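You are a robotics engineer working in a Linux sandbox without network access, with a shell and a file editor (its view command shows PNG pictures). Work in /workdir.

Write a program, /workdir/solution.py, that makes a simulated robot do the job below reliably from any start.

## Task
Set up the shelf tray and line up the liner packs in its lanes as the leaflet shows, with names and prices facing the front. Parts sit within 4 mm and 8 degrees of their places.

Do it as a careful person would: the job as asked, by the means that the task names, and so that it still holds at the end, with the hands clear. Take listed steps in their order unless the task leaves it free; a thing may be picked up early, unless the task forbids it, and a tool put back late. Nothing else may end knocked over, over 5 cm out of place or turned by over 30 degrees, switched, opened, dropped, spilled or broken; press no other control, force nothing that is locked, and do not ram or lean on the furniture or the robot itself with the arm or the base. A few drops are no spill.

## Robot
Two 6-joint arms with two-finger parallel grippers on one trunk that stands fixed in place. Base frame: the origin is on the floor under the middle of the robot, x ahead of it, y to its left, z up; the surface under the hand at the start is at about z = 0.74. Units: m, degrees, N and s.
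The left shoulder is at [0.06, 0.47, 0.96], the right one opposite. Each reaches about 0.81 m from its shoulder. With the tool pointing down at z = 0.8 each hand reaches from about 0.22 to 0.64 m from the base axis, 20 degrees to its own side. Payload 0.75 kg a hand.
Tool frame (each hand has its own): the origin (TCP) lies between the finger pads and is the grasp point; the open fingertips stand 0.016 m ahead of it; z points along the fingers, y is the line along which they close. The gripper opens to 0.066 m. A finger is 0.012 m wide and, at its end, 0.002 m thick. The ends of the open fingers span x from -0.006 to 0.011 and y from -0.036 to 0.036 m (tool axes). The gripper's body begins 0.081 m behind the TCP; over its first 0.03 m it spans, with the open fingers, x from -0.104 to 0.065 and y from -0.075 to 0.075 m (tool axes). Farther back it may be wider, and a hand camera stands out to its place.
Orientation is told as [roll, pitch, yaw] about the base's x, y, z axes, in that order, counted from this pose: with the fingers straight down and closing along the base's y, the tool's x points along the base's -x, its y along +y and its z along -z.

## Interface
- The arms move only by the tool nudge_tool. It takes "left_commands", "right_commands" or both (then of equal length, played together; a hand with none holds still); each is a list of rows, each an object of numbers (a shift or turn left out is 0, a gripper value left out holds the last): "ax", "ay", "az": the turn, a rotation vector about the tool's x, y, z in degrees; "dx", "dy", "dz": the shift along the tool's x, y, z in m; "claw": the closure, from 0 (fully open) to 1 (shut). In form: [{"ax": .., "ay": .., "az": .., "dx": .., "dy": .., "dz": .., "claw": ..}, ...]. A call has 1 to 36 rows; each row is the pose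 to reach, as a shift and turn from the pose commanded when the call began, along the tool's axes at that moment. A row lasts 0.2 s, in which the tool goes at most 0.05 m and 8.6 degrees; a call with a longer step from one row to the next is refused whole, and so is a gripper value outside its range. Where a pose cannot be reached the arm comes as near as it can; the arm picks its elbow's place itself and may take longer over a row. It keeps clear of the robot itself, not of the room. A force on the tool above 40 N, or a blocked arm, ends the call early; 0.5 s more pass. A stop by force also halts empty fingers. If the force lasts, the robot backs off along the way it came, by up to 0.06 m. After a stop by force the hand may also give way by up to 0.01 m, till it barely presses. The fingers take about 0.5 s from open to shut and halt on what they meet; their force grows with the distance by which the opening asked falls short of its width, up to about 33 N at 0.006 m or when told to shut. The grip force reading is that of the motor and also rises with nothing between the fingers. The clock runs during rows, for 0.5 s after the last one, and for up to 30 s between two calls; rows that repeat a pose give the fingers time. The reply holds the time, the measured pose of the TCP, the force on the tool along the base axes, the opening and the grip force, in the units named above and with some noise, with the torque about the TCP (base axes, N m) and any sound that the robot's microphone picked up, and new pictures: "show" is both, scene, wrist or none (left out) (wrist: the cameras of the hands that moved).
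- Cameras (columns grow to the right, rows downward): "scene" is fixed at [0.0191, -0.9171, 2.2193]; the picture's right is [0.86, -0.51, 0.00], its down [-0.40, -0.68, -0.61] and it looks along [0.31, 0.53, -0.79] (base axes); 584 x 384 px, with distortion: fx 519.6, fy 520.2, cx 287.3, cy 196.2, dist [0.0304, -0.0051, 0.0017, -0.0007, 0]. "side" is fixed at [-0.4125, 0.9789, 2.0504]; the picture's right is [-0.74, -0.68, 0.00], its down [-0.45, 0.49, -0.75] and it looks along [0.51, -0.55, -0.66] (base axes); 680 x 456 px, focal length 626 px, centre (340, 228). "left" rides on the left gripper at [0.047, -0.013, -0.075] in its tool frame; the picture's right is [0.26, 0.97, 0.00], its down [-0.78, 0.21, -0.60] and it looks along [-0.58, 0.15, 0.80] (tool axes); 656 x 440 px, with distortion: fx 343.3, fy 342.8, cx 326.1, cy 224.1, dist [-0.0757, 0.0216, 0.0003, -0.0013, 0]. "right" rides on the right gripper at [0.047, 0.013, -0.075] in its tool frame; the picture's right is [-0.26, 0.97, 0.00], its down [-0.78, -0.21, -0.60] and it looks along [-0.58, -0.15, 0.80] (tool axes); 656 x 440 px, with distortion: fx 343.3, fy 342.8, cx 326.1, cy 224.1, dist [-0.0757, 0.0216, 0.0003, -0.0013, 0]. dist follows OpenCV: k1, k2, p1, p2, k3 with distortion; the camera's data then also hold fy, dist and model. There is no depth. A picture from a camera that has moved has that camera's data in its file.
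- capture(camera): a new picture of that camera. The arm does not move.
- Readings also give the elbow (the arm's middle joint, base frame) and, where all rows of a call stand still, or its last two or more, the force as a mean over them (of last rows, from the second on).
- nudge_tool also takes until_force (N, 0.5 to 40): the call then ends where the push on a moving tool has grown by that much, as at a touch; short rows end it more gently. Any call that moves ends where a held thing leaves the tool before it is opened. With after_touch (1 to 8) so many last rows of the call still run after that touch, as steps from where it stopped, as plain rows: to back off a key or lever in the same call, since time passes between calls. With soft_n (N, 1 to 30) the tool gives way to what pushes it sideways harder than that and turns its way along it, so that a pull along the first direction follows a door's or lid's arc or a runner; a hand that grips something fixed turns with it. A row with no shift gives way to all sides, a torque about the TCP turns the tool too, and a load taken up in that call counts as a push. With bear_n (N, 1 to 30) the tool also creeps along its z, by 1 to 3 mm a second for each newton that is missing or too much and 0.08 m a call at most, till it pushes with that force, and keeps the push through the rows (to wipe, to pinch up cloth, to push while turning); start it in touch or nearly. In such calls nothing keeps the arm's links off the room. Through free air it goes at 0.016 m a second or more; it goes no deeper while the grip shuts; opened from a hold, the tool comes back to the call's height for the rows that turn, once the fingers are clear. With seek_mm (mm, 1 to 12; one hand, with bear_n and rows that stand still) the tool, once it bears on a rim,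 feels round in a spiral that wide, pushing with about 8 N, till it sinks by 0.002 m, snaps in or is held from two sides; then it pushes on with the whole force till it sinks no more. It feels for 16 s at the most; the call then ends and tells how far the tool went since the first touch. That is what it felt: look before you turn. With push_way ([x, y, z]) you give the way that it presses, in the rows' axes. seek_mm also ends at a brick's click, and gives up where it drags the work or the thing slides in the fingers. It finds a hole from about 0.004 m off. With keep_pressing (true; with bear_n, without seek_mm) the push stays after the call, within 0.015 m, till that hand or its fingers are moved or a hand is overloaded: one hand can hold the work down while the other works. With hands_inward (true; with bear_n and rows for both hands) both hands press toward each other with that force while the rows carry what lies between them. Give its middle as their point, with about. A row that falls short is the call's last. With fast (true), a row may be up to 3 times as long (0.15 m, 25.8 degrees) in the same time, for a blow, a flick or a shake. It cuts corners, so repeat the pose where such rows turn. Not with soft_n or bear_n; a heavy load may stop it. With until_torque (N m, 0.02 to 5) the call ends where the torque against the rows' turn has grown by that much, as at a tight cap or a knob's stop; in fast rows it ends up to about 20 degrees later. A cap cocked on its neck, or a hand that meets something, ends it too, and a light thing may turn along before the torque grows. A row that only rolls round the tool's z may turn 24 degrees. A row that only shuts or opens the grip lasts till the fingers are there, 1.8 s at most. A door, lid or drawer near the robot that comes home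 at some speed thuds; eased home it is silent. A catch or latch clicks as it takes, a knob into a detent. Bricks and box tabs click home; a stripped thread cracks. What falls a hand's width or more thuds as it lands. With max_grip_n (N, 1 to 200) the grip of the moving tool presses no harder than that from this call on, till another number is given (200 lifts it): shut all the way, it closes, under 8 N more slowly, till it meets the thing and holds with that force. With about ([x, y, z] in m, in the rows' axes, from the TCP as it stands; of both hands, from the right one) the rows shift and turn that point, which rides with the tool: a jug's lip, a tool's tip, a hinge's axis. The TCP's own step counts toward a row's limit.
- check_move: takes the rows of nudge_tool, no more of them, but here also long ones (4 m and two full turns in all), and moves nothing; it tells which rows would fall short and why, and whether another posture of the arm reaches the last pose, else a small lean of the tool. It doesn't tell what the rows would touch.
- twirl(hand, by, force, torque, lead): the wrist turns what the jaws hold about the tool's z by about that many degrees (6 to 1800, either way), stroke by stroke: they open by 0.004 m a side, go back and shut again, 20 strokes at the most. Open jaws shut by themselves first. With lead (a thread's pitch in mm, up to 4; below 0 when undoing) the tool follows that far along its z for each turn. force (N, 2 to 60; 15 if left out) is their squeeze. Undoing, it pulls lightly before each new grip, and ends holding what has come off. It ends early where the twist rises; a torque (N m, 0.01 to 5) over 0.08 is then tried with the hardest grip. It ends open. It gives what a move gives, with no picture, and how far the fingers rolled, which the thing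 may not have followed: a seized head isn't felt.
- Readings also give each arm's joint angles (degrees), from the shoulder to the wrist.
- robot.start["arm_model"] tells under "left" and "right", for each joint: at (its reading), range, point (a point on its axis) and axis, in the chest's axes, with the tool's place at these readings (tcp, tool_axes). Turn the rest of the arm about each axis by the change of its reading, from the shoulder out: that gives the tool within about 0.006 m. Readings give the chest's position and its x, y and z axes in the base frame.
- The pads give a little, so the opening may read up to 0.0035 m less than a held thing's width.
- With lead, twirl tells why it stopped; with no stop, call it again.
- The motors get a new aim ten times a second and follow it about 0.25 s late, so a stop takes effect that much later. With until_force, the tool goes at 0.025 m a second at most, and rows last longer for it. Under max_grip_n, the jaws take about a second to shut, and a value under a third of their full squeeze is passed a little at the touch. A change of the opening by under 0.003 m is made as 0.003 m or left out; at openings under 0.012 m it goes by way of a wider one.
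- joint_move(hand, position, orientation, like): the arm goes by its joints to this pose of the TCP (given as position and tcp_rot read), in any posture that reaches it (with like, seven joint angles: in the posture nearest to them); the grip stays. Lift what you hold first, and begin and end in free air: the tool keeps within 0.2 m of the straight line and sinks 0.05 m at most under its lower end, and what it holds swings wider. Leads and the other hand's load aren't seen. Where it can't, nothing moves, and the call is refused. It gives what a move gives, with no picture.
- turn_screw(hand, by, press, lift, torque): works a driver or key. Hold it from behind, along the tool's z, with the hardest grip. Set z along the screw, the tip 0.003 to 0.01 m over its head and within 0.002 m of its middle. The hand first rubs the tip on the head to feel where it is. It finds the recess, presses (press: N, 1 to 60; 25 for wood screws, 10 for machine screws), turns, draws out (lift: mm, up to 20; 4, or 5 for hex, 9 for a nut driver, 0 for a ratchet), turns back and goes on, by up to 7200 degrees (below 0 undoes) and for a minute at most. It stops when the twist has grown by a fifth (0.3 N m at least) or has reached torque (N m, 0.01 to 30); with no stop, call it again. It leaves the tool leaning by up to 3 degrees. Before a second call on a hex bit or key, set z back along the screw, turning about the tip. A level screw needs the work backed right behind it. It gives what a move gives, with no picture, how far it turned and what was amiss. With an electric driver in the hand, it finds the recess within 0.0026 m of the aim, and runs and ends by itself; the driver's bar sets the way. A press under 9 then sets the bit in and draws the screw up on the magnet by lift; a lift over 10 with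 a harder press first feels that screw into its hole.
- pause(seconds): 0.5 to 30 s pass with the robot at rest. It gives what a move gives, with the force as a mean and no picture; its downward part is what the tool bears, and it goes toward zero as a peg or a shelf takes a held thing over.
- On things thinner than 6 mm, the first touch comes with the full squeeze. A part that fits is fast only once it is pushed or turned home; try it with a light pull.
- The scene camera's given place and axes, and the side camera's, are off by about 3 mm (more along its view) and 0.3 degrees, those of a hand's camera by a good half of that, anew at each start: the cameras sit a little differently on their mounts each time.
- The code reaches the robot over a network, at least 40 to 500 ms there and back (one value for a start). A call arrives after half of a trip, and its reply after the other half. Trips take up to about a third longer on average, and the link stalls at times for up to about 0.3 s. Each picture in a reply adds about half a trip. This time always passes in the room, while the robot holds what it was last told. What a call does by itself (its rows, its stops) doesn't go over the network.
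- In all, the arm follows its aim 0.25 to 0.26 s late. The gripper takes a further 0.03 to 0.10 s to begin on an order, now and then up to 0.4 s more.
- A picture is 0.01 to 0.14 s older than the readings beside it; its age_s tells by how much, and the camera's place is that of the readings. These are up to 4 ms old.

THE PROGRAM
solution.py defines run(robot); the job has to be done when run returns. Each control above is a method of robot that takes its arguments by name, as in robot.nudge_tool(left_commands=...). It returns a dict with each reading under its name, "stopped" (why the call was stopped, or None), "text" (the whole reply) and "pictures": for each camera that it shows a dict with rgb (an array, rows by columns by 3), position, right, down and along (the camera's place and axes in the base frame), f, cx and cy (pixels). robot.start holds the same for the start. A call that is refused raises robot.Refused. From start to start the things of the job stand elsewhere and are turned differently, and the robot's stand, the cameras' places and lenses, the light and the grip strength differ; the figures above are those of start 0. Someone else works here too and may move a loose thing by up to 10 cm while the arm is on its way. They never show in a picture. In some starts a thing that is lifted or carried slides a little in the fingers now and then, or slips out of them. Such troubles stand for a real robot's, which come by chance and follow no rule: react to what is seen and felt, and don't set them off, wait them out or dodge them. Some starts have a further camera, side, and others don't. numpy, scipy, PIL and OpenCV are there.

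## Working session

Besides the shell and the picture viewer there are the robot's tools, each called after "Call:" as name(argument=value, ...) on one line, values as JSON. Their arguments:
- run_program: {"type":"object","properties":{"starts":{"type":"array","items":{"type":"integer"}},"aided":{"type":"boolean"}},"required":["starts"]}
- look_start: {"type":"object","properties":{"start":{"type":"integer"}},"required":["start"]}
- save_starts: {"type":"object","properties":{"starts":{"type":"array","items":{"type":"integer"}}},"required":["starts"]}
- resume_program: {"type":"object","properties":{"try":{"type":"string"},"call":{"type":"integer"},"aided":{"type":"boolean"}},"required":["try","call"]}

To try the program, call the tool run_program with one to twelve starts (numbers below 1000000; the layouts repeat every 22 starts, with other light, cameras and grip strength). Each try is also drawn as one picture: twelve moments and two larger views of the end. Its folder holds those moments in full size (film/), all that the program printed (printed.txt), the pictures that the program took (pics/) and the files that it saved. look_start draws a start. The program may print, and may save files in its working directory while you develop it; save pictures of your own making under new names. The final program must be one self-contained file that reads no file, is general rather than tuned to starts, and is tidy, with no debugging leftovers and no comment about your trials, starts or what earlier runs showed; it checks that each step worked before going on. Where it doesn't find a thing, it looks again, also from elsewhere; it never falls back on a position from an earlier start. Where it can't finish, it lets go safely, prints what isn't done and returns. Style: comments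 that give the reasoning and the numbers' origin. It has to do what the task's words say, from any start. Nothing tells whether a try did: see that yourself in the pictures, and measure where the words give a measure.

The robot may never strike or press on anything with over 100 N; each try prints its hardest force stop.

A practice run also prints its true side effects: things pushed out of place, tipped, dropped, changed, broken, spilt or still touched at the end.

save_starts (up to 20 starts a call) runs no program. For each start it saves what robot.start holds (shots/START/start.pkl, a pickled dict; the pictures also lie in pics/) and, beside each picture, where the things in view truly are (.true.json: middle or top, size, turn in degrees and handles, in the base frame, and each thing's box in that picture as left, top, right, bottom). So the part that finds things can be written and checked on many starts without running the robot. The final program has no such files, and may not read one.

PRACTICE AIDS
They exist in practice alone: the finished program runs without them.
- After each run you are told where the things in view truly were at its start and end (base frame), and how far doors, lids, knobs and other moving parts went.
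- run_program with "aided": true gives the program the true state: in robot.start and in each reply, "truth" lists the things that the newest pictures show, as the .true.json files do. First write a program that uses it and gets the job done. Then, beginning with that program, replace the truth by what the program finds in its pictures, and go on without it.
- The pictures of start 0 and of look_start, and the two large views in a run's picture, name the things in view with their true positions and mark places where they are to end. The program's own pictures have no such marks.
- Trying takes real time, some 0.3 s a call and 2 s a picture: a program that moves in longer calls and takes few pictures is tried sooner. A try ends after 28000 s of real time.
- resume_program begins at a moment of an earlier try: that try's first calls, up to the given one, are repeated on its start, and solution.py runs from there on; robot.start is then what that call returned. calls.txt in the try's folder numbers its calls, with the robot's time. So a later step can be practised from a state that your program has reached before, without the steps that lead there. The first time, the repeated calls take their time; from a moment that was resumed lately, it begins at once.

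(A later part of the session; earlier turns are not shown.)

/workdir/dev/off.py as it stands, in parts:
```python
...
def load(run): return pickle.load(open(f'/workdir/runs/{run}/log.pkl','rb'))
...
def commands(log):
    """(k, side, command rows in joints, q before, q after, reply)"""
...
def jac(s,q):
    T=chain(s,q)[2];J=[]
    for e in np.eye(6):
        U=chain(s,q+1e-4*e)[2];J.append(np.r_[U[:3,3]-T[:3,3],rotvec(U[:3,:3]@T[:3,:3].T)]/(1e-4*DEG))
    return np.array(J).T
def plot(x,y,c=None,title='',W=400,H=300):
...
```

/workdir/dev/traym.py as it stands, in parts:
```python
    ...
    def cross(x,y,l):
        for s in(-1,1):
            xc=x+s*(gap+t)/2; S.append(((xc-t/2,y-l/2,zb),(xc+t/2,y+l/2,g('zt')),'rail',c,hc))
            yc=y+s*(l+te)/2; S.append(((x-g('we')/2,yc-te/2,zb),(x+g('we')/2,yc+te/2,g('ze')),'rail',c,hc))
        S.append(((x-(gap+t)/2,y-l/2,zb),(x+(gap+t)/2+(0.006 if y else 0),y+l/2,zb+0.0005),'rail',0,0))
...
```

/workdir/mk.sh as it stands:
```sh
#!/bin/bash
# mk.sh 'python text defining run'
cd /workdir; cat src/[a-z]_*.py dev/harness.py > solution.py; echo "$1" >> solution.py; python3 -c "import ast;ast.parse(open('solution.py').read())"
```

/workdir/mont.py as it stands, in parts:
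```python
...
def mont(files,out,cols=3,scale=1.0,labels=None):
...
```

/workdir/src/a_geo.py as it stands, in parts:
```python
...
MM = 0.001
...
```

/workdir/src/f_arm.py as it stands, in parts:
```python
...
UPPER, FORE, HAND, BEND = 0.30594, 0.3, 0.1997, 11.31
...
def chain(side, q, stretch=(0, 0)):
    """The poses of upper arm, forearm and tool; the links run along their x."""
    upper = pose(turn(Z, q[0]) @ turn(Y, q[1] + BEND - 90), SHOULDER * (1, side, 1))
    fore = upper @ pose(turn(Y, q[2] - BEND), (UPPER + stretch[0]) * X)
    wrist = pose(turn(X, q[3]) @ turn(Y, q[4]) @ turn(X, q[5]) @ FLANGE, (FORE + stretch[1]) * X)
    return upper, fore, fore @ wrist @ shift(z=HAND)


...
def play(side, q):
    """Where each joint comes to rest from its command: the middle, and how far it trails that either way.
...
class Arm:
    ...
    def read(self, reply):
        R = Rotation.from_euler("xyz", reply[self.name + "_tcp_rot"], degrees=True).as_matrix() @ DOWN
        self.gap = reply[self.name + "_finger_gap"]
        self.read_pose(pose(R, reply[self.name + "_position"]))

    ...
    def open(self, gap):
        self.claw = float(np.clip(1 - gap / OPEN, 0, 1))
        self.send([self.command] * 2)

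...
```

```bash
cd /workdir && cat > dev/t30.py <<'E'
exec(open('/workdir/dev/off.py').read())
np.set_printoptions(precision=2)
log=load(sys.argv[1])
for k,(n,kw,r) in enumerate(log[:40]):
    print(k,n,r['time'],r['right_position'],r['right_tcp_rot'],r['right_force'],'|',r['left_joint angles'],r['left_elbow'])
E
python3 dev/t30.py 010_start0
```

```text
0 start 0.0 [0.3236, -0.1441, 1.0483] [-0.4, 0.4, 0.2] [0.2, -0.9, -0.2] | [51.6, 15.0, 0.0, 73.4, 0.0, 92.4, 51.5] [0.1442, 0.364, 1.234]
1 joint_move 2.1 [0.3014, -0.4988, 1.0254] [0.2, 1.2, 0.0] [12.0, -0.4, 4.7] | [51.6, 15.0, 0.0, 73.3, 0.0, 92.4, 51.5] [0.1442, 0.364, 1.234]
2 joint_move 5.1 [0.3011, -0.4994, 1.0251] [0.2, 1.2, -0.1] [9.4, 0.1, 3.1] | [40.1, 38.5, 0.0, 50.8, -2.1, 80.4, -99.7] [0.2378, 0.32, 1.1581]
3 nudge_tool 6.6 [0.3009, -0.4994, 1.025] [0.2, 1.2, -0.1] [7.9, -0.6, 2.9] | [40.0, 38.5, 0.0, 53.2, -2.0, 79.8, -99.8] [0.239, 0.32, 1.158]
4 nudge_tool 7.6 [0.3008, -0.4995, 1.025] [0.2, 1.2, -0.2] [8.9, -0.3, 1.2] | [40.0, 38.5, 0.0, 53.2, -2.0, 79.8, -99.8] [0.239, 0.32, 1.158]
5 nudge_tool 8.8 [0.3007, -0.4995, 1.025] [0.2, 1.2, -0.2] [7.3, -0.2, 2.1] | [40.0, 38.5, 0.0, 53.3, -2.0, 79.8, -99.8] [0.239, 0.32, 1.158]
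6 nudge_tool 9.9 [0.3006, -0.4995, 1.0249] [0.2, 1.2, -0.2] [7.4, 0.6, 1.7] | [40.0, 38.5, 0.0, 53.6, -2.0, 79.7, -99.8] [0.239, 0.32, 1.158]
7 nudge_tool 11.0 [0.3005, -0.4995, 1.0247] [0.2, 1.2, -0.2] [7.1, 0.5, 0.9] | [40.0, 38.5, 0.0, 53.7, -2.0, 79.7, -99.8] [0.239, 0.32, 1.158]
8 nudge_tool 12.1 [0.3005, -0.4995, 1.0247] [0.2, 1.2, -0.2] [7.1, 1.0, 0.5] | [40.0, 38.6, 0.0, 53.7, -2.1, 80.0, -99.8] [0.2389, 0.3201, 1.1571]
9 nudge_tool 13.2 [0.3004, -0.4995, 1.0247] [0.2, 1.2, -0.2] [6.8, -0.7, 0.3] | [40.0, 38.6, 0.0, 53.7, -2.1, 80.0, -99.8] [0.2389, 0.3201, 1.1571]
10 nudge_tool 14.3 [0.3003, -0.4995, 1.0247] [0.2, 1.2, -0.2] [5.6, -0.3, -0.2] | [40.0, 38.7, 0.0, 53.7, -2.1, 80.0, -99.8] [0.2389, 0.3201, 1.1571]
11 nudge_tool 15.4 [0.3003, -0.4995, 1.0248] [0.2, 1.2, -0.2] [5.7, -0.9, 0.4] | [40.0, 38.7, 0.0, 53.7, -2.1, 80.0, -99.8] [0.2389, 0.3201, 1.1571]
12 nudge_tool 16.4 [0.3002, -0.4996, 1.0248] [0.2, 1.2, -0.2] [4.3, -0.3, 0.1] | [40.0, 38.7, 0.0, 53.7, -2.1, 79.9, -99.8] [0.2389, 0.3201, 1.1571]
13 nudge_tool 17.5 [0.3002, -0.4996, 1.0248] [0.2, 1.2, -0.2] [5.2, 0.2, 0.2] | [40.0, 38.7, 0.0, 53.8, -2.1, 79.9, -99.8] [0.2389, 0.3201, 1.1571]
14 nudge_tool 18.6 [0.3002, -0.4996, 1.0248] [0.2, 1.2, -0.2] [4.5, -0.4, -0.9] | [40.0, 38.7, 0.0, 54.3, -2.1, 79.6, -99.8] [0.2389, 0.3201, 1.1571]
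15 nudge_tool 19.6 [0.3001, -0.4996, 1.0249] [0.2, 1.2, -0.2] [4.8, -0.8, -1.0] | [40.0, 38.8, 0.0, 54.1, -2.2, 80.2, -99.8] [0.239, 0.319, 1.1569]
16 nudge_tool 20.7 [0.3001, -0.4996, 1.0249] [0.2, 1.2, -0.2] [4.8, -0.5, -0.1] | [40.0, 38.8, 0.0, 54.1, -2.2, 80.3, -99.8] [0.24, 0.3191, 1.157]
17 nudge_tool 21.7 [0.3001, -0.4996, 1.0249] [0.2, 1.2, -0.2] [4.3, -0.2, 0.3] | [40.0, 38.8, 0.0, 54.0, -2.2, 80.3, -99.8] [0.2398, 0.3192, 1.156]
18 nudge_tool 22.8 [0.3, -0.4996, 1.0249] [0.2, 1.2, -0.2] [4.6, 0.3, 0.0] | [40.0, 38.8, 0.0, 54.0, -2.2, 80.3, -99.8] [0.2398, 0.3192, 1.156]
19 nudge_tool 23.9 [0.3, -0.4996, 1.025] [0.2, 1.1, -0.2] [4.2, -0.8, -0.1] | [40.0, 38.8, 0.0, 54.0, -2.2, 80.3, -99.8] [0.2398, 0.3192, 1.156]
20 nudge_tool 25.4 [0.3, -0.4996, 1.025] [0.2, 1.1, -0.2] [4.3, -1.0, -0.7] | [40.0, 38.9, 0.0, 54.1, -2.3, 82.8, -99.8] [0.2398, 0.3192, 1.156]
21 nudge_tool 26.4 [0.2997, -0.4997, 1.0252] [0.2, 1.1, -0.2] [4.0, -0.6, 0.1] | [40.0, 38.9, 0.0, 54.2, -2.3, 82.9, -99.8] [0.2398, 0.3192, 1.156]
22 nudge_tool 27.5 [0.2997, -0.4997, 1.0252] [0.2, 1.1, -0.2] [3.9, 0.8, -0.8] | [40.0, 38.9, 0.0, 54.2, -2.3, 82.9, -99.8] [0.2398, 0.3192, 1.156]
23 nudge_tool 28.6 [0.2997, -0.4997, 1.0252] [0.2, 1.1, -0.2] [4.0, -0.3, -0.3] | [40.0, 38.9, 0.0, 54.2, -2.3, 82.9, -99.8] [0.2398, 0.3192, 1.156]
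24 nudge_tool 29.6 [0.2997, -0.4997, 1.0253] [0.2, 1.1, -0.2] [3.9, -0.9, -0.4] | [40.1, 38.9, 0.0, 54.2, -2.3, 82.9, -99.8] [0.2398, 0.3192, 1.156]
25 nudge_tool 30.7 [0.2997, -0.4997, 1.0253] [0.2, 1.1, -0.2] [3.5, -0.3, -0.4] | [40.1, 38.9, 0.0, 54.3, -2.3, 82.9, -99.8] [0.2398, 0.3192, 1.156]
26 nudge_tool 31.8 [0.2997, -0.4997, 1.0253] [0.2, 1.1, -0.2] [3.1, -1.4, -1.5] | [40.1, 38.9, 0.0, 54.3, -2.1, 83.2, -99.8] [0.2398, 0.3192, 1.156]
27 nudge_tool 32.8 [0.2996, -0.4997, 1.0254] [0.2, 1.1, -0.2] [3.8, -0.3, -0.6] | [40.1, 38.9, 0.0, 54.3, -2.0, 83.3, -99.8] [0.2398, 0.3192, 1.156]
28 nudge_tool 33.9 [0.2996, -0.4997, 1.0254] [0.2, 1.1, -0.2] [3.2, -1.1, -0.9] | [40.1, 38.9, 0.0, 54.3, -2.0, 83.3, -99.8] [0.2398, 0.3192, 1.156]
29 nudge_tool 35.0 [0.2996, -0.4998, 1.0254] [0.2, 1.0, -0.2] [3.3, -0.1, -0.5] | [40.0, 39.0, 0.0, 54.3, -2.0, 83.3, -99.8] [0.2398, 0.3192, 1.156]
30 nudge_tool 36.1 [0.2996, -0.4998, 1.0255] [0.2, 1.0, -0.2] [2.9, -0.5, -0.5] | [40.0, 39.0, 0.0, 54.3, -2.1, 83.7, -99.8] [0.2398, 0.3192, 1.156]
31 nudge_tool 37.1 [0.2996, -0.4998, 1.0255] [0.2, 1.0, -0.2] [3.9, 0.0, -0.4] | [40.0, 39.0, 0.0, 54.2, -2.1, 83.8, -99.8] [0.2398, 0.3192, 1.156]
32 nudge_tool 38.2 [0.2996, -0.4998, 1.0255] [0.2, 1.0, -0.2] [3.4, -0.2, -0.4] | [40.0, 39.0, 0.0, 54.2, -2.1, 83.8, -99.8] [0.2398, 0.3192, 1.156]
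33 nudge_tool 39.3 [0.2996, -0.4998, 1.0256] [0.2, 1.0, -0.2] [3.9, 0.3, -0.7] | [40.0, 39.0, 0.0, 54.2, -2.1, 83.9, -99.8] [0.2398, 0.3192, 1.156]
34 nudge_tool 40.4 [0.2995, -0.4998, 1.0256] [0.2, 1.0, -0.2] [2.5, -0.6, -0.4] | [40.0, 39.0, 0.0, 54.2, -2.1, 83.9, -99.8] [0.2398, 0.3192, 1.156]
35 nudge_tool 41.5 [0.2995, -0.4998, 1.0256] [0.2, 1.0, -0.2] [3.6, 0.7, 1.2] | [40.0, 39.0, 0.0, 54.2, -2.1, 83.9, -99.8] [0.2398, 0.3192, 1.156]
36 nudge_tool 42.5 [0.2995, -0.4998, 1.0257] [0.2, 1.0, -0.2] [2.5, -0.1, 0.0] | [40.0, 39.0, 0.0, 54.2, -2.1, 83.9, -99.8] [0.2398, 0.3192, 1.156]
37 nudge_tool 44.0 [0.2995, -0.4998, 1.0257] [0.2, 1.0, -0.2] [3.0, -0.7, -0.5] | [37.3, 39.0, 0.0, 54.2, -2.2, 83.9, -99.8] [0.2469, 0.328, 1.156]
38 nudge_tool 45.1 [0.2995, -0.4999, 1.0257] [0.2, 1.0, -0.2] [3.2, 0.1, -0.7] | [37.2, 39.0, 0.0, 54.2, -2.2, 83.9, -99.8] [0.2469, 0.328, 1.1548]
39 nudge_tool 46.2 [0.2995, -0.4999, 1.0257] [0.2, 1.0, -0.2] [2.1, -0.1, 0.4] | [37.2, 39.1, 0.0, 54.2, -2.2, 83.9, -99.8] [0.2469, 0.328, 1.1548]
```

```bash
cd /workdir && ./mk.sh 'def main(r):
    a=Arm(r,"left"); b=Arm(r,"right"); b.jump(solve(-1,pose(DOWN,(0.3,-0.5,1.03))))
    q=np.array([-40,38,50,2,80,100.]); a.jump(q); e=np.eye(6)
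    for k in range(12): a.send([a.command])
    for k in range(8): a.send([a.command]*8)
    for k in range(12): a.send([q+e[5]*2*(1-k%2)])
    for k in range(12): a.send([q+e[0]*.1*(1-k%2)])
    for k in range(8): a.jump(q+e[0]*.03*k)
def run(robot): dev_run(robot,main)'
cat > dev/t29.py <<'E'
exec(open('/workdir/dev/off.py').read())
log=load(sys.argv[1]);f=lambda v,n=2:' '.join(f'{x:6.{n}f}' for x in v)
for k,s,C,q0,q1,r in commands(log):
    h='left' if s>0 else 'right'
    print(k,len(C)-1,'q-c',f(q1-C[-1]),' F',f(r[h+'_force'],0),f(r[h+'_torque']))
E
```

```text
(no output)
```

Call:
run_program(starts=[0], aided=true)

```text
start 0: the program ran to its end; ended at 73 s after 54 calls; force stops 0; side effects: none; picture: runs/011_start0/film.png
truly, at the start (base frame, m): lane divider middle [0.588, -0.11, 0.769], turned -90.0 degrees; lane divider middle [0.588, -0.16, 0.769], turned -90.0 degrees; lane divider middle [0.588, -0.21, 0.769], turned -90.0 degrees; tall back plate middle [0.588, -0.263, 0.783], turned 0.0 degrees; low front fence middle [0.588, -0.32, 0.767], turned 0.0 degrees; plain liner pack middle [0.641, 0.423, 0.778], turned -109.0 degrees; plain liner pack middle [0.658, 0.215, 0.778], turned -86.0 degrees; plain liner pack middle [0.553, 0.32, 0.778], turned -90.0 degrees; plain liner pack middle [0.434, 0.328, 0.778], turned 33.0 degrees; price ticket middle [0.418, -0.26, 0.766], turned -90.0 degrees; rose liner pack middle [0.658, 0.32, 0.778], turned -96.0 degrees; rose liner pack middle [0.553, 0.425, 0.778], turned -92.0 degrees; rose liner pack middle [0.553, 0.215, 0.778], turned -91.0 degrees; rose liner pack middle [0.448, 0.215, 0.778], turned -96.0 degrees; price ticket middle [0.418, -0.15, 0.766], turned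 -90.0 degrees; shelf tray middle [0.55, 0.05, 0.757], turned -90.0 degrees
truly, at the end (base frame, m): lane divider middle [0.588, -0.11, 0.769], turned -90.0 degrees; lane divider middle [0.588, -0.16, 0.769], turned -90.0 degrees; lane divider middle [0.588, -0.21, 0.769], turned -90.0 degrees; tall back plate middle [0.588, -0.263, 0.783], turned 0.0 degrees; low front fence middle [0.588, -0.32, 0.767], turned 0.0 degrees; plain liner pack middle [0.641, 0.423, 0.778], turned -109.0 degrees; plain liner pack middle [0.658, 0.215, 0.778], turned -86.0 degrees; plain liner pack middle [0.553, 0.32, 0.778], turned -90.0 degrees; plain liner pack middle [0.434, 0.328, 0.778], turned 33.0 degrees; price ticket middle [0.418, -0.26, 0.766], turned -90.0 degrees; rose liner pack middle [0.658, 0.32, 0.778], turned -96.0 degrees; rose liner pack middle [0.553, 0.425, 0.778], turned -92.0 degrees; rose liner pack middle [0.553, 0.215, 0.778], turned -91.0 degrees; rose liner pack middle [0.448, 0.215, 0.778], turned -96.0 degrees; price ticket middle [0.418, -0.15, 0.766], turned -90.0 degrees; shelf tray middle [0.55, 0.05, 0.757], turned -90.0 degrees
calls 54 time 72.6 cpu 0
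```

```bash
cd /workdir && python3 dev/t29.py 011_start0; python3 - <<'E'
import pickle
for n,kw,r in pickle.load(open('/workdir/runs/011_start0/log.pkl','rb'))[-8:]: print(n,r['left_joint angles'],r['left_force'],r['time'])
E
```

```text
3 1 q-c  -0.06   0.39   0.90   0.03   0.12  -0.18  F    -14     10     -1   0.23   0.41   0.06
4 1 q-c  -0.05   0.38   0.94   0.02  -0.01  -0.18  F    -12     10     -2   0.20   0.32   0.02
5 1 q-c  -0.04   0.42   0.86   0.01   0.03  -0.16  F    -11      8     -1   0.19   0.32   0.06
6 1 q-c  -0.04   0.46   0.78   0.01   0.06  -0.16  F    -10      8     -1   0.13   0.30   0.05
7 1 q-c  -0.03   0.51   0.70   0.01   0.09  -0.15  F    -10      8     -2   0.18   0.30   0.05
8 1 q-c  -0.01   0.43   0.81  -0.01  -0.04  -0.13  F     -8      7      0   0.13   0.29   0.04
9 1 q-c  -0.01   0.46   0.77  -0.01  -0.02  -0.12  F     -8      6     -1   0.12   0.25   0.03
10 1 q-c   0.00   0.48   0.75  -0.01  -0.02  -0.12  F     -8      6      0   0.12   0.28   0.07
11 1 q-c  -0.00   0.52   0.68  -0.01   0.01  -0.12  F     -7      5     -1   0.09   0.24   0.01
12 1 q-c   0.01   0.54   0.66  -0.01   0.01  -0.11  F     -7      6      0   0.13   0.24   0.02
13 1 q-c   0.01   0.54   0.66  -0.01   0.01  -0.11  F     -7      5     -1   0.12   0.23   0.05
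14 1 q-c   0.01   0.56   0.64  -0.02   0.01  -0.10  F     -6      5     -0   0.10   0.20   0.05
15 8 q-c  -0.00   0.64   0.55  -0.01   0.01  -0.12  F     -6      5     -0   0.07   0.16   0.06
16 8 q-c   0.00   0.67   0.53  -0.01   0.01  -0.11  F     -4      3      0   0.06   0.16   0.03
17 8 q-c   0.01   0.69   0.53  -0.01  -0.01  -0.11  F     -5      4      0   0.05   0.15   0.03
18 8 q-c   0.02   0.71   0.53  -0.02  -0.03  -0.10  F     -5      3      0   0.06   0.10   0.05
19 8 q-c   0.03   0.65   0.68  -0.02  -0.12  -0.10  F     -4      3      0   0.03   0.13   0.01
20 8 q-c   0.03   0.67   0.68  -0.02  -0.14  -0.09  F     -4      3      1   0.03   0.09   0.03
21 8 q-c   0.03   0.67   0.72  -0.02  -0.18  -0.09  F     -3      2      0   0.03   0.09   0.02
22 8 q-c   0.00   0.67   0.73   0.09  -0.22  -0.12  F     -3      2      1  -0.02   0.07   0.04
23 1 q-c   0.02   0.74   0.46  -0.02   0.18  -0.18  F    -22     17     -8  -0.20  -0.38   0.01
24 1 q-c   0.03   0.80   0.30  -0.05  -0.04   0.53  F     -1     -0      2  -0.04  -0.07  -0.05
25 1 q-c   0.05   0.80   0.33  -0.09  -0.04  -0.13  F     -7      5     -2  -0.11  -0.27   0.00
26 1 q-c   0.03   0.77   0.38   0.04  -0.10   0.53  F     -8      6     -2  -0.18  -0.28  -0.05
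27 1 q-c   0.06   0.79   0.37   0.00  -0.09  -0.12  F     -8      8     -2  -0.13  -0.26   0.03
28 1 q-c   0.03   0.78   0.38   0.08  -0.11   0.33  F     -9      9     -3  -0.22  -0.29  -0.04
29 1 q-c   0.04   0.82   0.32   0.05  -0.06  -0.35  F     -8      8     -2  -0.22  -0.25  -0.03
30 1 q-c   0.02   0.80   0.35   0.08  -0.09   0.32  F    -10      9     -4  -0.28  -0.29  -0.02
31 1 q-c   0.04   0.84   0.27   0.07  -0.04  -0.45  F     -9      8     -2  -0.19  -0.28   0.02
32 1 q-c   0.05   0.87   0.22   0.02  -0.01   0.14  F    -10     10     -4  -0.29  -0.29  -0.06
33 1 q-c   0.03   0.86   0.24   0.07  -0.02  -0.46  F    -10      8     -3  -0.23  -0.28   0.02
34 1 q-c   0.02   0.86   0.24   0.01  -0.02   0.22  F    -10      9     -4  -0.33  -0.28  -0.11
35 1 q-c  -0.07   0.88   0.20   0.00  -0.00   0.22  F     -8      6     -1  -0.24  -0.17   0.02
36 1 q-c   0.03   0.88   0.20   0.00  -0.00   0.22  F     -7      6     -2  -0.22  -0.17  -0.05
37 1 q-c  -0.07   0.88   0.22   0.00  -0.02   0.22  F     -7      6     -2  -0.24  -0.18  -0.02
38 1 q-c   0.02   0.98   0.03   0.02   0.17   0.22  F     -6      5     -2  -0.18  -0.18  -0.01
39 1 q-c  -0.07   0.96   0.08   0.02   0.13   0.22  F     -6      4     -0  -0.20  -0.13  -0.01
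40 1 q-c   0.03   0.96   0.08   0.02   0.13   0.22  F     -5      5     -1  -0.16  -0.16  -0.01
41 1 q-c  -0.07   0.96   0.10   0.02   0.11   0.22  F     -5      4     -0  -0.15  -0.13   0.02
42 1 q-c   0.04   0.94   0.18   0.02   0.06   0.23  F     -5      4     -1  -0.21  -0.09  -0.01
43 1 q-c  -0.06   0.94   0.18   0.02   0.06   0.23  F     -4      4     -1  -0.14  -0.12  -0.02
44 1 q-c   0.04   0.94   0.20   0.02   0.04   0.23  F     -4      3     -1  -0.17  -0.13  -0.04
45 1 q-c  -0.05   0.94   0.21   0.02   0.02   0.24  F     -5      3     -2  -0.13  -0.09   0.01
46 1 q-c   0.05   1.04   0.04   0.04   0.19   0.24  F     -3      3     -0  -0.11  -0.09  -0.02
joint_move [40.0, 39.1, 0.0, 50.0, -2.1, 80.2, -100.2] [-4.1, 3.4, -1.0] 65.1
joint_move [40.0, 39.1, 0.0, 50.0, -2.1, 80.2, -100.2] [-3.3, 3.2, -0.9] 66.2
joint_move [40.0, 39.1, 0.0, 50.0, -2.1, 80.2, -100.2] [-3.9, 3.2, 0.1] 67.2
joint_move [40.0, 39.1, 0.0, 50.0, -2.1, 80.2, -100.2] [-1.5, 1.1, 0.6] 68.3
joint_move [40.0, 39.1, 0.0, 50.0, -2.1, 80.2, -100.2] [-1.5, 1.8, 0.6] 69.4
joint_move [39.9, 39.2, 0.0, 50.0, -2.1, 80.2, -100.2] [2.4, -2.9, 2.9] 70.5
joint_move [39.9, 39.2, 0.0, 50.0, -2.1, 80.2, -100.2] [2.4, -3.2, 2.4] 71.5
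joint_move [39.9, 39.2, 0.0, 50.0, -2.1, 80.2, -100.2] [1.9, -1.7, 2.2] 72.6
```

```bash
cd /workdir && cat >> dev/off.py <<'E'
def torques(s,q,r):
    h='left' if s>0 else 'right'; J=jac(s,q); T=chain(s,q)[2]
    Jw=J[:3]+np.cross(J[3:].T,-HAND*T[:3,2]).T
    return np.r_[(Jw.T@r[h+'_force'])[:3],(J[3:].T@r[h+'_torque'])[3:]]
E
cat > dev/t28.py <<'E'
exec(open('/workdir/dev/off.py').read())
D=[]
for run in ('009_start0','010_start0','011_start0'):
  for k,s,C,q0,q1,r in commands(load(run)):
    if r['stopped'] or (run[2]=='9' and k>121): continue
    m,t=play(s,q1)
    D.append(np.r_[k,int(run[:3])-9,q1-C[-1]-m,torques(s,q1,r),q1-q0,q1,t])
D=np.array(D);A=[];B=[]
for j in range(6):
    A.append(plot(D[:,2+j],D[:,8+j],D[:,1],f'tau vs lag q{j+1}'))
mont(A+B,'v/a.png',3,1,labels=['']*12)
E
python3 dev/t28.py
```

```text
(no output)
```

View /workdir/v/a.png

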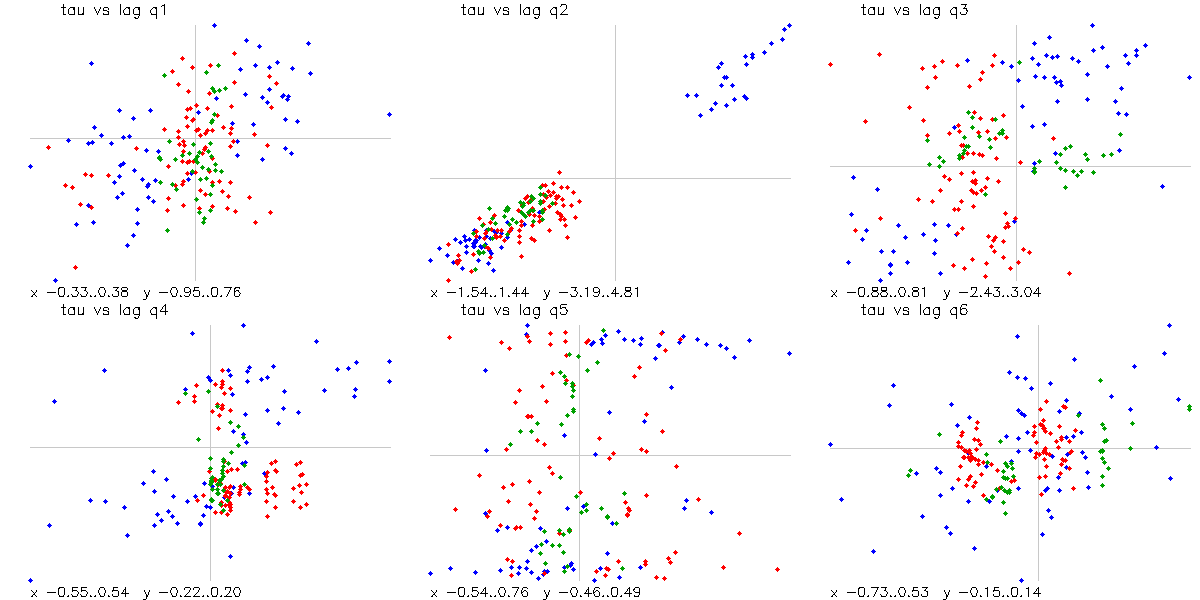

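```bash
cd /workdir && cat > dev/t29.py <<'E'
exec(open('/workdir/dev/off.py').read())
log=load(sys.argv[1]);f=lambda v,n=2:' '.join(f'{x:5.{n}f}' for x in v)
for k,s,C,q0,q1,r in commands(log):
    h='left' if s>0 else 'right'
    qr=np.delete(r[h+'_joint angles'],2)*(-s,1,1,-s,1,-s)
    if int(sys.argv[2])<=k<int(sys.argv[3]): print(k,len(C)-1,'q-c',f(qr-C[-1],1),' tau',f(torques(s,q1,r)),' pos',f((chain(s,q1)[2]-chain(s,C[-1])[2])[:3,3]/MM,1))
E
python3 dev/t29.py 011_start0 0 38;python3 dev/t29.py 010_start0 0 37
```

```text
3 1 q-c  -0.1   0.5   0.8  -0.0   0.1  -0.1  tau -0.61 -2.85  0.27 -0.09  0.46 -0.06  pos  -2.8   1.8  -9.3
4 1 q-c  -0.1   0.5   0.8  -0.0   0.1  -0.1  tau -0.02 -1.71  0.70 -0.05  0.37 -0.02  pos  -2.6   1.6  -9.3
5 1 q-c   0.0   0.5   0.7  -0.0   0.1  -0.1  tau -0.34 -2.28  0.25 -0.06  0.37 -0.06  pos  -2.4   1.6  -9.3
6 1 q-c   0.0   0.5   0.7  -0.0   0.1  -0.1  tau -0.14 -2.32  0.16 -0.09  0.31 -0.06  pos  -2.3   1.5  -9.3
7 1 q-c   0.0   0.5   0.7  -0.0   0.0  -0.1  tau -0.11 -1.61  0.43 -0.05  0.35 -0.05  pos  -2.1   1.5  -9.3
8 1 q-c   0.0   0.6   0.7  -0.0   0.0  -0.1  tau -0.10 -2.37 -0.13 -0.09  0.31 -0.05  pos  -2.0   1.5  -9.1
9 1 q-c   0.0   0.6   0.6  -0.0   0.0  -0.1  tau -0.22 -1.48  0.26 -0.07  0.27 -0.03  pos  -1.9   1.5  -9.1
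10 1 q-c   0.0   0.6   0.6  -0.0   0.0  -0.1  tau -0.41 -2.11 -0.10 -0.09  0.29 -0.08  pos  -1.8   1.5  -9.2
11 1 q-c   0.0   0.6   0.6   0.1   0.0  -0.1  tau -0.14 -0.95  0.38 -0.09  0.24 -0.02  pos  -1.7   1.4  -9.2
12 1 q-c   0.0   0.6   0.6   0.1   0.0  -0.1  tau -0.09 -1.89 -0.04 -0.05  0.27 -0.02  pos  -1.6   1.4  -9.3
13 1 q-c   0.0   0.6   0.6   0.1   0.0  -0.1  tau -0.49 -1.26  0.26 -0.06  0.25 -0.05  pos  -1.6   1.4  -9.3
14 1 q-c   0.0   0.6   0.6   0.1   0.0  -0.1  tau -0.19 -1.41  0.09 -0.05  0.22 -0.05  pos  -1.5   1.4  -9.4
15 8 q-c   0.0   0.7   0.5   0.1   0.0  -0.1  tau -0.04 -1.19  0.12 -0.05  0.17 -0.06  pos  -1.4   1.1  -9.7
16 8 q-c   0.0   0.7   0.5   0.1  -0.1  -0.1  tau -0.12 -1.01 -0.05 -0.06  0.16 -0.03  pos  -1.3   1.1  -9.8
17 8 q-c   0.0   0.7   0.5   0.1  -0.1  -0.1  tau -0.27 -1.44 -0.12 -0.06  0.15 -0.04  pos  -1.2   1.1 -10.0
18 8 q-c   0.0   0.8   0.5   0.1  -0.1  -0.1  tau -0.54 -1.27 -0.11 -0.02  0.12 -0.05  pos  -1.1   1.1 -10.2
19 8 q-c   0.0   0.8   0.5   0.1  -0.1  -0.1  tau -0.21 -1.01 -0.08 -0.06  0.12 -0.02  pos  -1.2   1.3 -10.4
20 8 q-c   0.0   0.8   0.5   0.1  -0.1  -0.1  tau  0.12 -1.75 -0.44 -0.03  0.09 -0.03  pos  -1.1   1.3 -10.6
21 8 q-c   0.0   0.8   0.5   0.1  -0.1  -0.1  tau -0.31 -0.92 -0.10 -0.03  0.09 -0.02  pos  -1.1   1.3 -10.8
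22 8 q-c   0.0   0.8   0.5   0.1  -0.1  -0.1  tau -0.16 -0.95 -0.19 -0.06  0.04 -0.05  pos  -1.0   1.3 -10.9
23 1 q-c   0.0   0.9   0.3  -0.0   0.2  -0.1  tau -0.56 -1.39  2.22  0.09 -0.42 -0.01  pos  -1.5   1.4 -10.2
24 1 q-c   0.0   0.9   0.3  -0.0  -0.1   0.5  tau -0.48 -1.13 -0.60  0.01 -0.08  0.05  pos  -0.5   0.6  -9.8
25 1 q-c   0.0   0.9   0.3  -0.0  -0.1  -0.1  tau -0.22 -0.86  0.41  0.09 -0.28  0.01  pos  -0.5   0.7  -9.9
26 1 q-c   0.0   0.9   0.2   0.1  -0.1   0.6  tau -0.12 -0.75  0.70  0.04 -0.33  0.05  pos  -0.3   0.9  -9.9
27 1 q-c   0.0   0.9   0.2   0.1  -0.1  -0.1  tau  0.34 -0.89  0.70  0.07 -0.28 -0.03  pos  -0.2   1.0 -10.0
28 1 q-c   0.0   0.9   0.2   0.1   0.0   0.3  tau  0.34 -1.07  0.78  0.02 -0.36  0.03  pos  -0.2   1.0 -10.0
29 1 q-c   0.0   0.9   0.2   0.1   0.0  -0.3  tau  0.32 -1.20  0.58 -0.01 -0.33  0.02  pos  -0.2   0.9 -10.0
30 1 q-c   0.0   0.9   0.2   0.1   0.0   0.3  tau -0.08 -0.80  1.02 -0.03 -0.40 -0.00  pos  -0.2   0.9 -10.0
31 1 q-c   0.0   0.9   0.1   0.1   0.0  -0.4  tau  0.16 -1.07  0.64  0.03 -0.34 -0.03  pos  -0.1   0.9 -10.0
32 1 q-c   0.0   1.0   0.1   0.1   0.0   0.2  tau  0.49 -0.55  1.16 -0.04 -0.41  0.04  pos  -0.1   0.8 -10.0
33 1 q-c   0.0   1.0   0.1   0.1   0.0  -0.4  tau -0.38 -1.00  0.84  0.00 -0.36 -0.03  pos  -0.1   0.8 -10.0
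34 1 q-c   0.0   1.0   0.1   0.1   0.0   0.3  tau  0.44 -0.73  1.05 -0.07 -0.43  0.08  pos  -0.3   0.6 -10.0
35 1 q-c  -0.1   1.0   0.1   0.1   0.0   0.2  tau -0.13 -1.36  0.34 -0.07 -0.28 -0.04  pos  -0.8  -0.2 -10.0
36 1 q-c   0.0   1.0  -0.0   0.1   0.1   0.2  tau -0.03 -0.62  0.62 -0.06 -0.27  0.03  pos  -0.2   0.6 -10.0
37 1 q-c  -0.1   1.0  -0.0   0.1   0.1   0.2  tau -0.13 -1.01  0.44 -0.07 -0.29 -0.00  pos  -0.8  -0.2 -10.1
3 3 q-c   0.0   0.5   0.2  -0.0  -0.2  -0.2  tau -0.47 -1.67 -2.00  0.07  0.14 -0.04  pos  -0.4  -0.1  -5.2
4 1 q-c   0.0   0.5   0.1  -0.0  -0.2  -0.2  tau  0.20 -1.27 -1.34 -0.06  0.06 -0.04  pos  -0.2   0.1  -5.2
5 1 q-c   0.0   0.5   0.2  -0.0  -0.2  -0.2  tau -0.04 -1.81 -2.07 -0.06  0.24 -0.03  pos  -0.4   0.1  -5.6
6 1 q-c   0.0   0.5   0.4  -0.0  -0.3  -0.2  tau -0.26 -1.73 -2.18 -0.09  0.40 -0.02  pos  -0.6   0.5  -6.9
7 1 q-c   0.0   0.5   0.4  -0.0  -0.3  -0.2  tau  0.22 -1.64 -2.06 -0.08  0.42 -0.02  pos  -0.7   0.4  -7.3
8 1 q-c   0.0   0.6   0.3   0.1  -0.0  -0.2  tau -0.23 -1.45  0.60 -0.09 -0.18 -0.02  pos  -1.3   1.1  -7.9
9 1 q-c   0.0   0.6   0.3   0.1   0.0  -0.2  tau  0.06 -1.62  0.17 -0.04 -0.14  0.01  pos  -1.0   1.0  -7.6
10 1 q-c   0.0   0.7   0.2   0.1  -0.0  -0.2  tau  0.02 -1.80 -1.52 -0.04  0.28  0.00  pos  -0.8   0.9  -7.4
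11 1 q-c   0.0   0.7   0.1   0.1   0.0  -0.2  tau  0.13 -1.40 -1.22 -0.07  0.26 -0.04  pos  -0.8   0.8  -7.3
12 1 q-c   0.0   0.7   0.1   0.1  -0.1  -0.2  tau -0.15 -1.60 -1.95 -0.11  0.44  0.01  pos  -0.6   0.6  -7.2
13 1 q-c   0.0   0.7   0.1   0.1  -0.1  -0.2  tau  0.20 -1.63 -2.11 -0.07  0.41 -0.05  pos  -0.0   0.4  -6.7
14 1 q-c   0.0   0.7   0.5   0.1  -0.4  -0.2  tau -0.15 -1.17 -2.28 -0.07  0.44 -0.00  pos  -0.7   0.8  -9.1
15 1 q-c   0.0   0.8   0.3   0.2   0.2  -0.2  tau  0.49 -2.00  2.17 -0.06 -0.41 -0.01  pos  -1.3   1.8  -9.3
16 1 q-c   0.0   0.8   0.2   0.2   0.3  -0.2  tau -0.23 -1.83  0.29 -0.08  0.01  0.00  pos  -1.1   1.6  -8.8
17 1 q-c   0.0   0.8   0.0   0.2   0.3  -0.2  tau -0.16 -1.62  0.21 -0.10  0.02 -0.02  pos  -0.9   1.4  -8.5
18 1 q-c   0.0   0.8  -0.1   0.2   0.3  -0.2  tau -0.28 -1.49 -0.22 -0.08  0.33  0.00  pos  -0.7   1.1  -8.2
19 1 q-c   0.0   0.8  -0.1   0.2   0.3  -0.2  tau -0.02 -2.46 -0.76 -0.04  0.29  0.01  pos  -0.6   1.0  -7.9
20 3 q-c   0.0   0.9  -0.0   0.3  -0.2  -0.2  tau  0.12 -0.85 -0.27 -0.09 -0.44 -0.01  pos   0.4   0.6  -8.0
21 1 q-c   0.0   0.9   0.1   0.3  -0.2  -0.2  tau  0.48 -1.00 -0.50 -0.07 -0.39  0.03  pos   0.5   0.6  -8.2
22 1 q-c   0.0   0.9   0.1   0.3  -0.2  -0.2  tau  0.54 -0.64 -0.15 -0.06 -0.39 -0.01  pos   0.4   0.4  -8.5
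23 1 q-c   0.0   0.9   0.1   0.3  -0.3  -0.2  tau  0.36 -0.58 -0.75 -0.10 -0.22 -0.04  pos   0.6   0.2  -8.6
24 1 q-c  -0.1   0.9   0.1   0.3  -0.4  -0.2  tau  0.45 -0.95 -0.92 -0.06 -0.21 -0.00  pos   0.6   0.1  -8.9
25 1 q-c  -0.1   0.9   0.2   0.3  -0.5  -0.2  tau -0.19 -1.02 -0.85 -0.09 -0.20  0.02  pos   0.7  -0.0  -9.1
26 1 q-c  -0.1   0.9   0.2   0.1  -0.2  -0.2  tau -0.48 -1.37  0.62  0.09 -0.45 -0.01  pos  -0.8   0.1  -9.3
27 1 q-c  -0.1   0.9   0.2  -0.0  -0.2  -0.2  tau  0.06 -0.99 -0.12  0.10 -0.21  0.02  pos  -0.6  -0.1  -9.4
28 1 q-c  -0.1   0.9   0.2  -0.0  -0.3  -0.2  tau -0.40 -0.70 -0.25  0.06 -0.12 -0.01  pos  -0.4  -0.1  -9.6
29 1 q-c   0.0   1.0   0.2  -0.0  -0.3  -0.2  tau  0.20 -0.76 -0.31  0.10 -0.07  0.02  pos  -0.4  -0.2  -9.6
30 1 q-c   0.0   1.0   0.2   0.1   0.0  -0.2  tau  0.01 -1.20  1.17 -0.08 -0.45 -0.01  pos  -1.2   0.7  -9.9
31 1 q-c   0.0   1.0   0.1   0.1   0.0  -0.2  tau -0.04 -1.13  1.09 -0.07 -0.28 -0.00  pos  -1.2   0.7  -9.9
32 1 q-c   0.0   1.0   0.1   0.1  -0.0  -0.2  tau -0.31 -0.93  1.00 -0.10 -0.29 -0.01  pos  -0.9   0.6  -9.8
33 1 q-c   0.0   1.0   0.1   0.1  -0.0  -0.2  tau -0.15 -1.48  0.60 -0.08 -0.23 -0.03  pos  -0.7   0.4  -9.9
34 1 q-c   0.0   1.0   0.1   0.1  -0.1  -0.2  tau  0.14 -1.18  0.75 -0.02 -0.27 -0.01  pos  -0.4   0.2  -9.8
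35 1 q-c   0.0   1.0   0.1   0.1  -0.1  -0.2  tau -0.09 -0.59 -0.92 -0.07  0.04 -0.01  pos  -0.2   0.1  -9.9
36 1 q-c   0.0   1.0   0.1   0.1  -0.2  -0.2  tau -0.44 -0.23 -0.58 -0.10  0.02 -0.01  pos  -0.2   0.0 -10.1
```

```bash
cd /workdir && ./mk.sh '
def follow2(self,path,hold=2,centre=True,gain=.1,small=(0.05,0.08,0.1,0.15,0.15,0.15),wig=0):
    q, run, commands = self.q, np.zeros(6), []
    moves=np.abs(path[-1]-q)>small
    for aim in path:
        way=np.sign(aim-q)*moves
        middle, trail = play(self.side, aim)
        lag = middle + np.where(way > 0, self.bias[0] - trail, np.where(way<0,self.bias[1] + trail,self.bias.mean(0)))
        if not commands: commands.append(q-lag)
        q=np.where(moves,aim,q); commands.append(q-lag)
    last=commands[-1]
    commands+=[last+np.eye(6)[5]*wig*(-1)**k*(k<hold-1) for k in range(hold)]
    if centre: commands.append(q-middle-self.bias.mean(0))
    self.send(commands)
    self.bias += gain * np.clip(self.q - q, -0.4, 0.4) * [way > 0, way < 0]
def main(r):
    a=Arm(r,"left"); b=Arm(r,"right"); b.jump(solve(-1,pose(DOWN,(0.3,-0.5,1.03))))
    rnd=np.random.default_rng(0); old=Arm.follow; out={}
    for q in ([-48,42,50,2,80,131.],[-55,25,80,10,65,40.]):
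        q=np.array(q); a.jump(q); T=chain(1,q)[2]
        for name,f,pace in (("old",old,4),("B",lambda s,p,l:follow2(s,p),4),("noc",lambda s,p,l:follow2(s,p,centre=False),4),("slow",lambda s,p,l:follow2(s,p),1.5)):
            Arm.follow=f; a.bias[:]=0; M=[]
            for k in range(10):
                U=shift(*rnd.normal(size=2)*.003)@T; m=[]
                for V in (U,U,shift(z=-.012)@U):
                    a.line(V,pace*MM); m.append(np.r_[turn(Z,-q[0])@a.miss(V,TIP)/MM,a.q-a.joints(V)])
                M.append(m)
            M=np.array(M); out[name,q[2]]=M
            for i,w in enumerate(("up","corr","down")): print(name,w,"mean",M[:,i,:3].mean(0),"sd",M[:,i,:3].std(0),"q",M[:,i,3:].mean(0).round(2).tolist(),M[:,i,3:].std(0).round(2).tolist())
    pickle.dump(out,open("out.pkl","wb"))
def run(robot): dev_run(robot,main)'
```

```text
(no output)
```

Call:
run_program(starts=[0], aided=true)

```text
start 0: the program ran to its end; ended at 563 s after 243 calls; force stops 0; side effects: none; picture: runs/012_start0/film.png
truly, at the start (base frame, m): lane divider middle [0.588, -0.11, 0.769], turned -90.0 degrees; lane divider middle [0.588, -0.16, 0.769], turned -90.0 degrees; lane divider middle [0.588, -0.21, 0.769], turned -90.0 degrees; tall back plate middle [0.588, -0.263, 0.783], turned 0.0 degrees; low front fence middle [0.588, -0.32, 0.767], turned 0.0 degrees; plain liner pack middle [0.641, 0.423, 0.778], turned -109.0 degrees; plain liner pack middle [0.658, 0.215, 0.778], turned -86.0 degrees; plain liner pack middle [0.553, 0.32, 0.778], turned -90.0 degrees; plain liner pack middle [0.434, 0.328, 0.778], turned 33.0 degrees; price ticket middle [0.418, -0.26, 0.766], turned -90.0 degrees; rose liner pack middle [0.658, 0.32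, 0.778], turned -96.0 degrees; rose liner pack middle [0.553, 0.425, 0.778], turned -92.0 degrees; rose liner pack middle [0.553, 0.215, 0.778], turned -91.0 degrees; rose liner pack middle [0.448, 0.215, 0.778], turned -96.0 degrees; price ticket middle [0.418, -0.15, 0.766], turned -90.0 degrees; shelf tray middle [0.55, 0.05, 0.757], turned -90.0 degrees
truly, at the end (base frame, m): lane divider middle [0.588, -0.11, 0.769], turned -90.0 degrees; lane divider middle [0.588, -0.16, 0.769], turned -90.0 degrees; lane divider middle [0.588, -0.21, 0.769], turned -90.0 degrees; tall back plate middle [0.588, -0.263, 0.783], turned 0.0 degrees; low front fence middle [0.588, -0.32, 0.767], turned 0.0 degrees; plain liner pack middle [0.641, 0.423, 0.778], turned -109.0 degrees; plain liner pack middle [0.658, 0.215, 0.778], turned -86.0 degrees; plain liner pack middle [0.553, 0.32, 0.778], turned -90.0 degrees; plain liner pack middle [0.434, 0.328, 0.778], turned 33.0 degrees; price ticket middle [0.418, -0.26, 0.766], turned -90.0 degrees; rose liner pack middle [0.658, 0.32, 0.778], turned -96.0 degrees; rose liner pack middle [0.553, 0.425, 0.778], turned -92.0 degrees; rose liner pack middle [0.553, 0.215, 0.778], turned -91.0 degrees; rose liner pack middle [0.448, 0.215, 0.778], turned -96.0 degrees; price ticket middle [0.418, -0.15, 0.766], turned -90.0 degrees; shelf tray middle [0.55, 0.05, 0.757], turned -90.0 degrees
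 0.1 -0.4] sd [0.4 0.5 0.7] q [-0.01, 0.02, 0.04, 0.05, -0.07, -0.02] [0.04, 0.11, 0.2, 0.11, 0.1, 0.11]
B down mean [-0.1  0.2 -0.5] sd [0.6 0.4 1. ] q [-0.03, 0.04, 0.02, 0.13, -0.01, -0.04] [0.03, 0.13, 0.21, 0.07, 0.18, 0.09]
noc up mean [-0.3  0.1  0.4] sd [0.4 0.4 1.1] q [-0.01, -0.05, 0.02, 0.05, 0.06, -0.01] [0.08, 0.17, 0.22, 0.15, 0.22, 0.14]
noc corr mean [ 0.   0.  -0.3] sd [0.6 0.2 1. ] q [-0.02, 0.0, 0.05, 0.05, -0.06, -0.0] [0.03, 0.12, 0.18, 0.09, 0.22, 0.14]
noc down mean [-0.3  0.2 -0.5] sd [0.4 0.5 1.2] q [-0.02, -0.0, 0.1, 0.09, -0.04, 0.0] [0.03, 0.14, 0.33, 0.13, 0.28, 0.11]
slow up mean [-0.1 -0.  -0.3] sd [0.5 0.9 2.3] q [-0.02, 0.01, 0.03, 0.05, -0.01, -0.02] [0.08, 0.19, 0.3, 0.09, 0.22, 0.14]
slow corr mean [-0.2  0.4  0.8] sd [0.5 0.6 1.2] q [0.01, -0.13, 0.08, 0.09, -0.01, -0.06] [0.04, 0.12, 0.22, 0.09, 0.2, 0.14]
slow down mean [-0.6  0.4 -1.1] sd [0.5 0.6 0.8] q [-0.01, 0.06, 0.09, 0.12, 0.04, -0.07] [0.04, 0.1, 0.13, 0.12, 0.14, 0.08]
old up mean [-0.2  0.1 -0.4] sd [0.4 0.7 0.9] q [-0.01, -0.01, 0.1, 0.07, -0.08, -0.02] [0.07, 0.11, 0.13, 0.23, 0.23, 0.28]
old corr mean [ 0.2 -0.   0.8] sd [0.5 0.8 0.8] q [-0.02, -0.04, -0.07, 0.03, 0.04, -0.09] [0.07, 0.13, 0.16, 0.16, 0.2, 0.15]
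old down mean [0.4 0.3 0.3] sd [0.4 0.6 0.8] q [0.02, -0.0, -0.04, 0.05, -0.04, 0.01] [0.07, 0.16, 0.33, 0.17, 0.4, 0.23]
B up mean [0.1 0.  0.3] sd [0.6 0.7 0.9] q [-0.02, -0.03, 0.0, 0.04, -0.01, -0.01] [0.08, 0.1, 0.08, 0.14, 0.11, 0.15]
B corr mean [-0.1  0.2  0.2] sd [0.4 0.4 0.5] q [-0.01, -0.03, 0.02, 0.07, 0.02, -0.01] [0.03, 0.08, 0.12, 0.07, 0.12, 0.14]
B down mean [ 0.2 -0.1 -0.1] sd [0.5 0.6 0.4] q [-0.01, -0.0, 0.03, 0.02, -0.09, -0.04] [0.04, 0.09, 0.15, 0.16, 0.09, 0.16]
noc up mean [ 0.3 -0.1  0.4] sd [0.4 0.5 0.8] q [-0.0, -0.02, -0.04, -0.01, -0.02, 0.1] [0.09, 0.16, 0.19, 0.23, 0.2, 0.22]
noc corr mean [-0.1 -0.   0.1] sd [0.6 0.4 0.6] q [-0.04, 0.02, -0.05, 0.09, 0.1, -0.06] [0.04, 0.07, 0.12, 0.15, 0.23, 0.12]
noc down mean [0.5 0.2 0.2] sd [0.3 0.5 0.6] q [-0.01, 0.05, -0.11, 0.09, 0.02, 0.05] [0.06, 0.14, 0.19, 0.15, 0.21, 0.18]
slow up mean [0.3 0.1 0.6] sd [0.8 0.6 0.6] q [-0.01, -0.03, -0.05, 0.04, -0.0, 0.1] [0.08, 0.13, 0.14, 0.12, 0.12, 0.17]
slow corr mean [-0.1 -0.1  0.1] sd [0.7 0.7 0.9] q [-0.02, 0.01, -0.04, 0.01, 0.09, -0.02] [0.07, 0.1, 0.17, 0.11, 0.15, 0.16]
slow down mean [ 0.5 -0.1  0. ] sd [0.5 0.7 0.7] q [-0.0, 0.1, -0.17, -0.01, 0.06, 0.05] [0.06, 0.15, 0.19, 0.09, 0.16, 0.19]
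calls 243 time 562.5 cpu 3
```

```bash
cd /workdir && head -5 runs/012_start0/printed.txt; grep -n "def follow" -A24 src/f_arm.py | head -5
```

```text
old up mean [-0.3  0.3 -1.1] sd [1.5 0.7 2.7] q [-0.01, 0.07, 0.07, 0.11, -0.01, -0.09] [0.08, 0.25, 0.38, 0.12, 0.32, 0.18]
old corr mean [-0.1 -0.2  0.4] sd [0.8 0.4 1.6] q [-0.02, -0.02, -0.04, -0.0, 0.06, 0.03] [0.04, 0.2, 0.26, 0.11, 0.32, 0.19]
old down mean [ 0.1 -0.1  0.6] sd [0.6 0.5 2.1] q [0.01, -0.05, -0.01, -0.04, -0.0, 0.08] [0.07, 0.15, 0.44, 0.12, 0.37, 0.18]
B up mean [-0.2  0.1  1.1] sd [0.4 0.6 1.1] q [-0.03, -0.12, 0.03, 0.1, 0.04, -0.01] [0.07, 0.13, 0.2, 0.13, 0.24, 0.15]
B corr mean [ 0.1  0.1 -0.4] sd [0.4 0.5 0.7] q [-0.01, 0.02, 0.04, 0.05, -0.07, -0.02] [0.04, 0.11, 0.2, 0.11, 0.1, 0.11]
200:    def follow(self, path, learn=True):
201-        """Leads the joints through these readings, each commanded beyond its aim by the play of its direction."""
202-        q, command, run, commands = self.q, self.command, np.zeros(6), []
203-        for aim in path:
204-            change = aim - q
```

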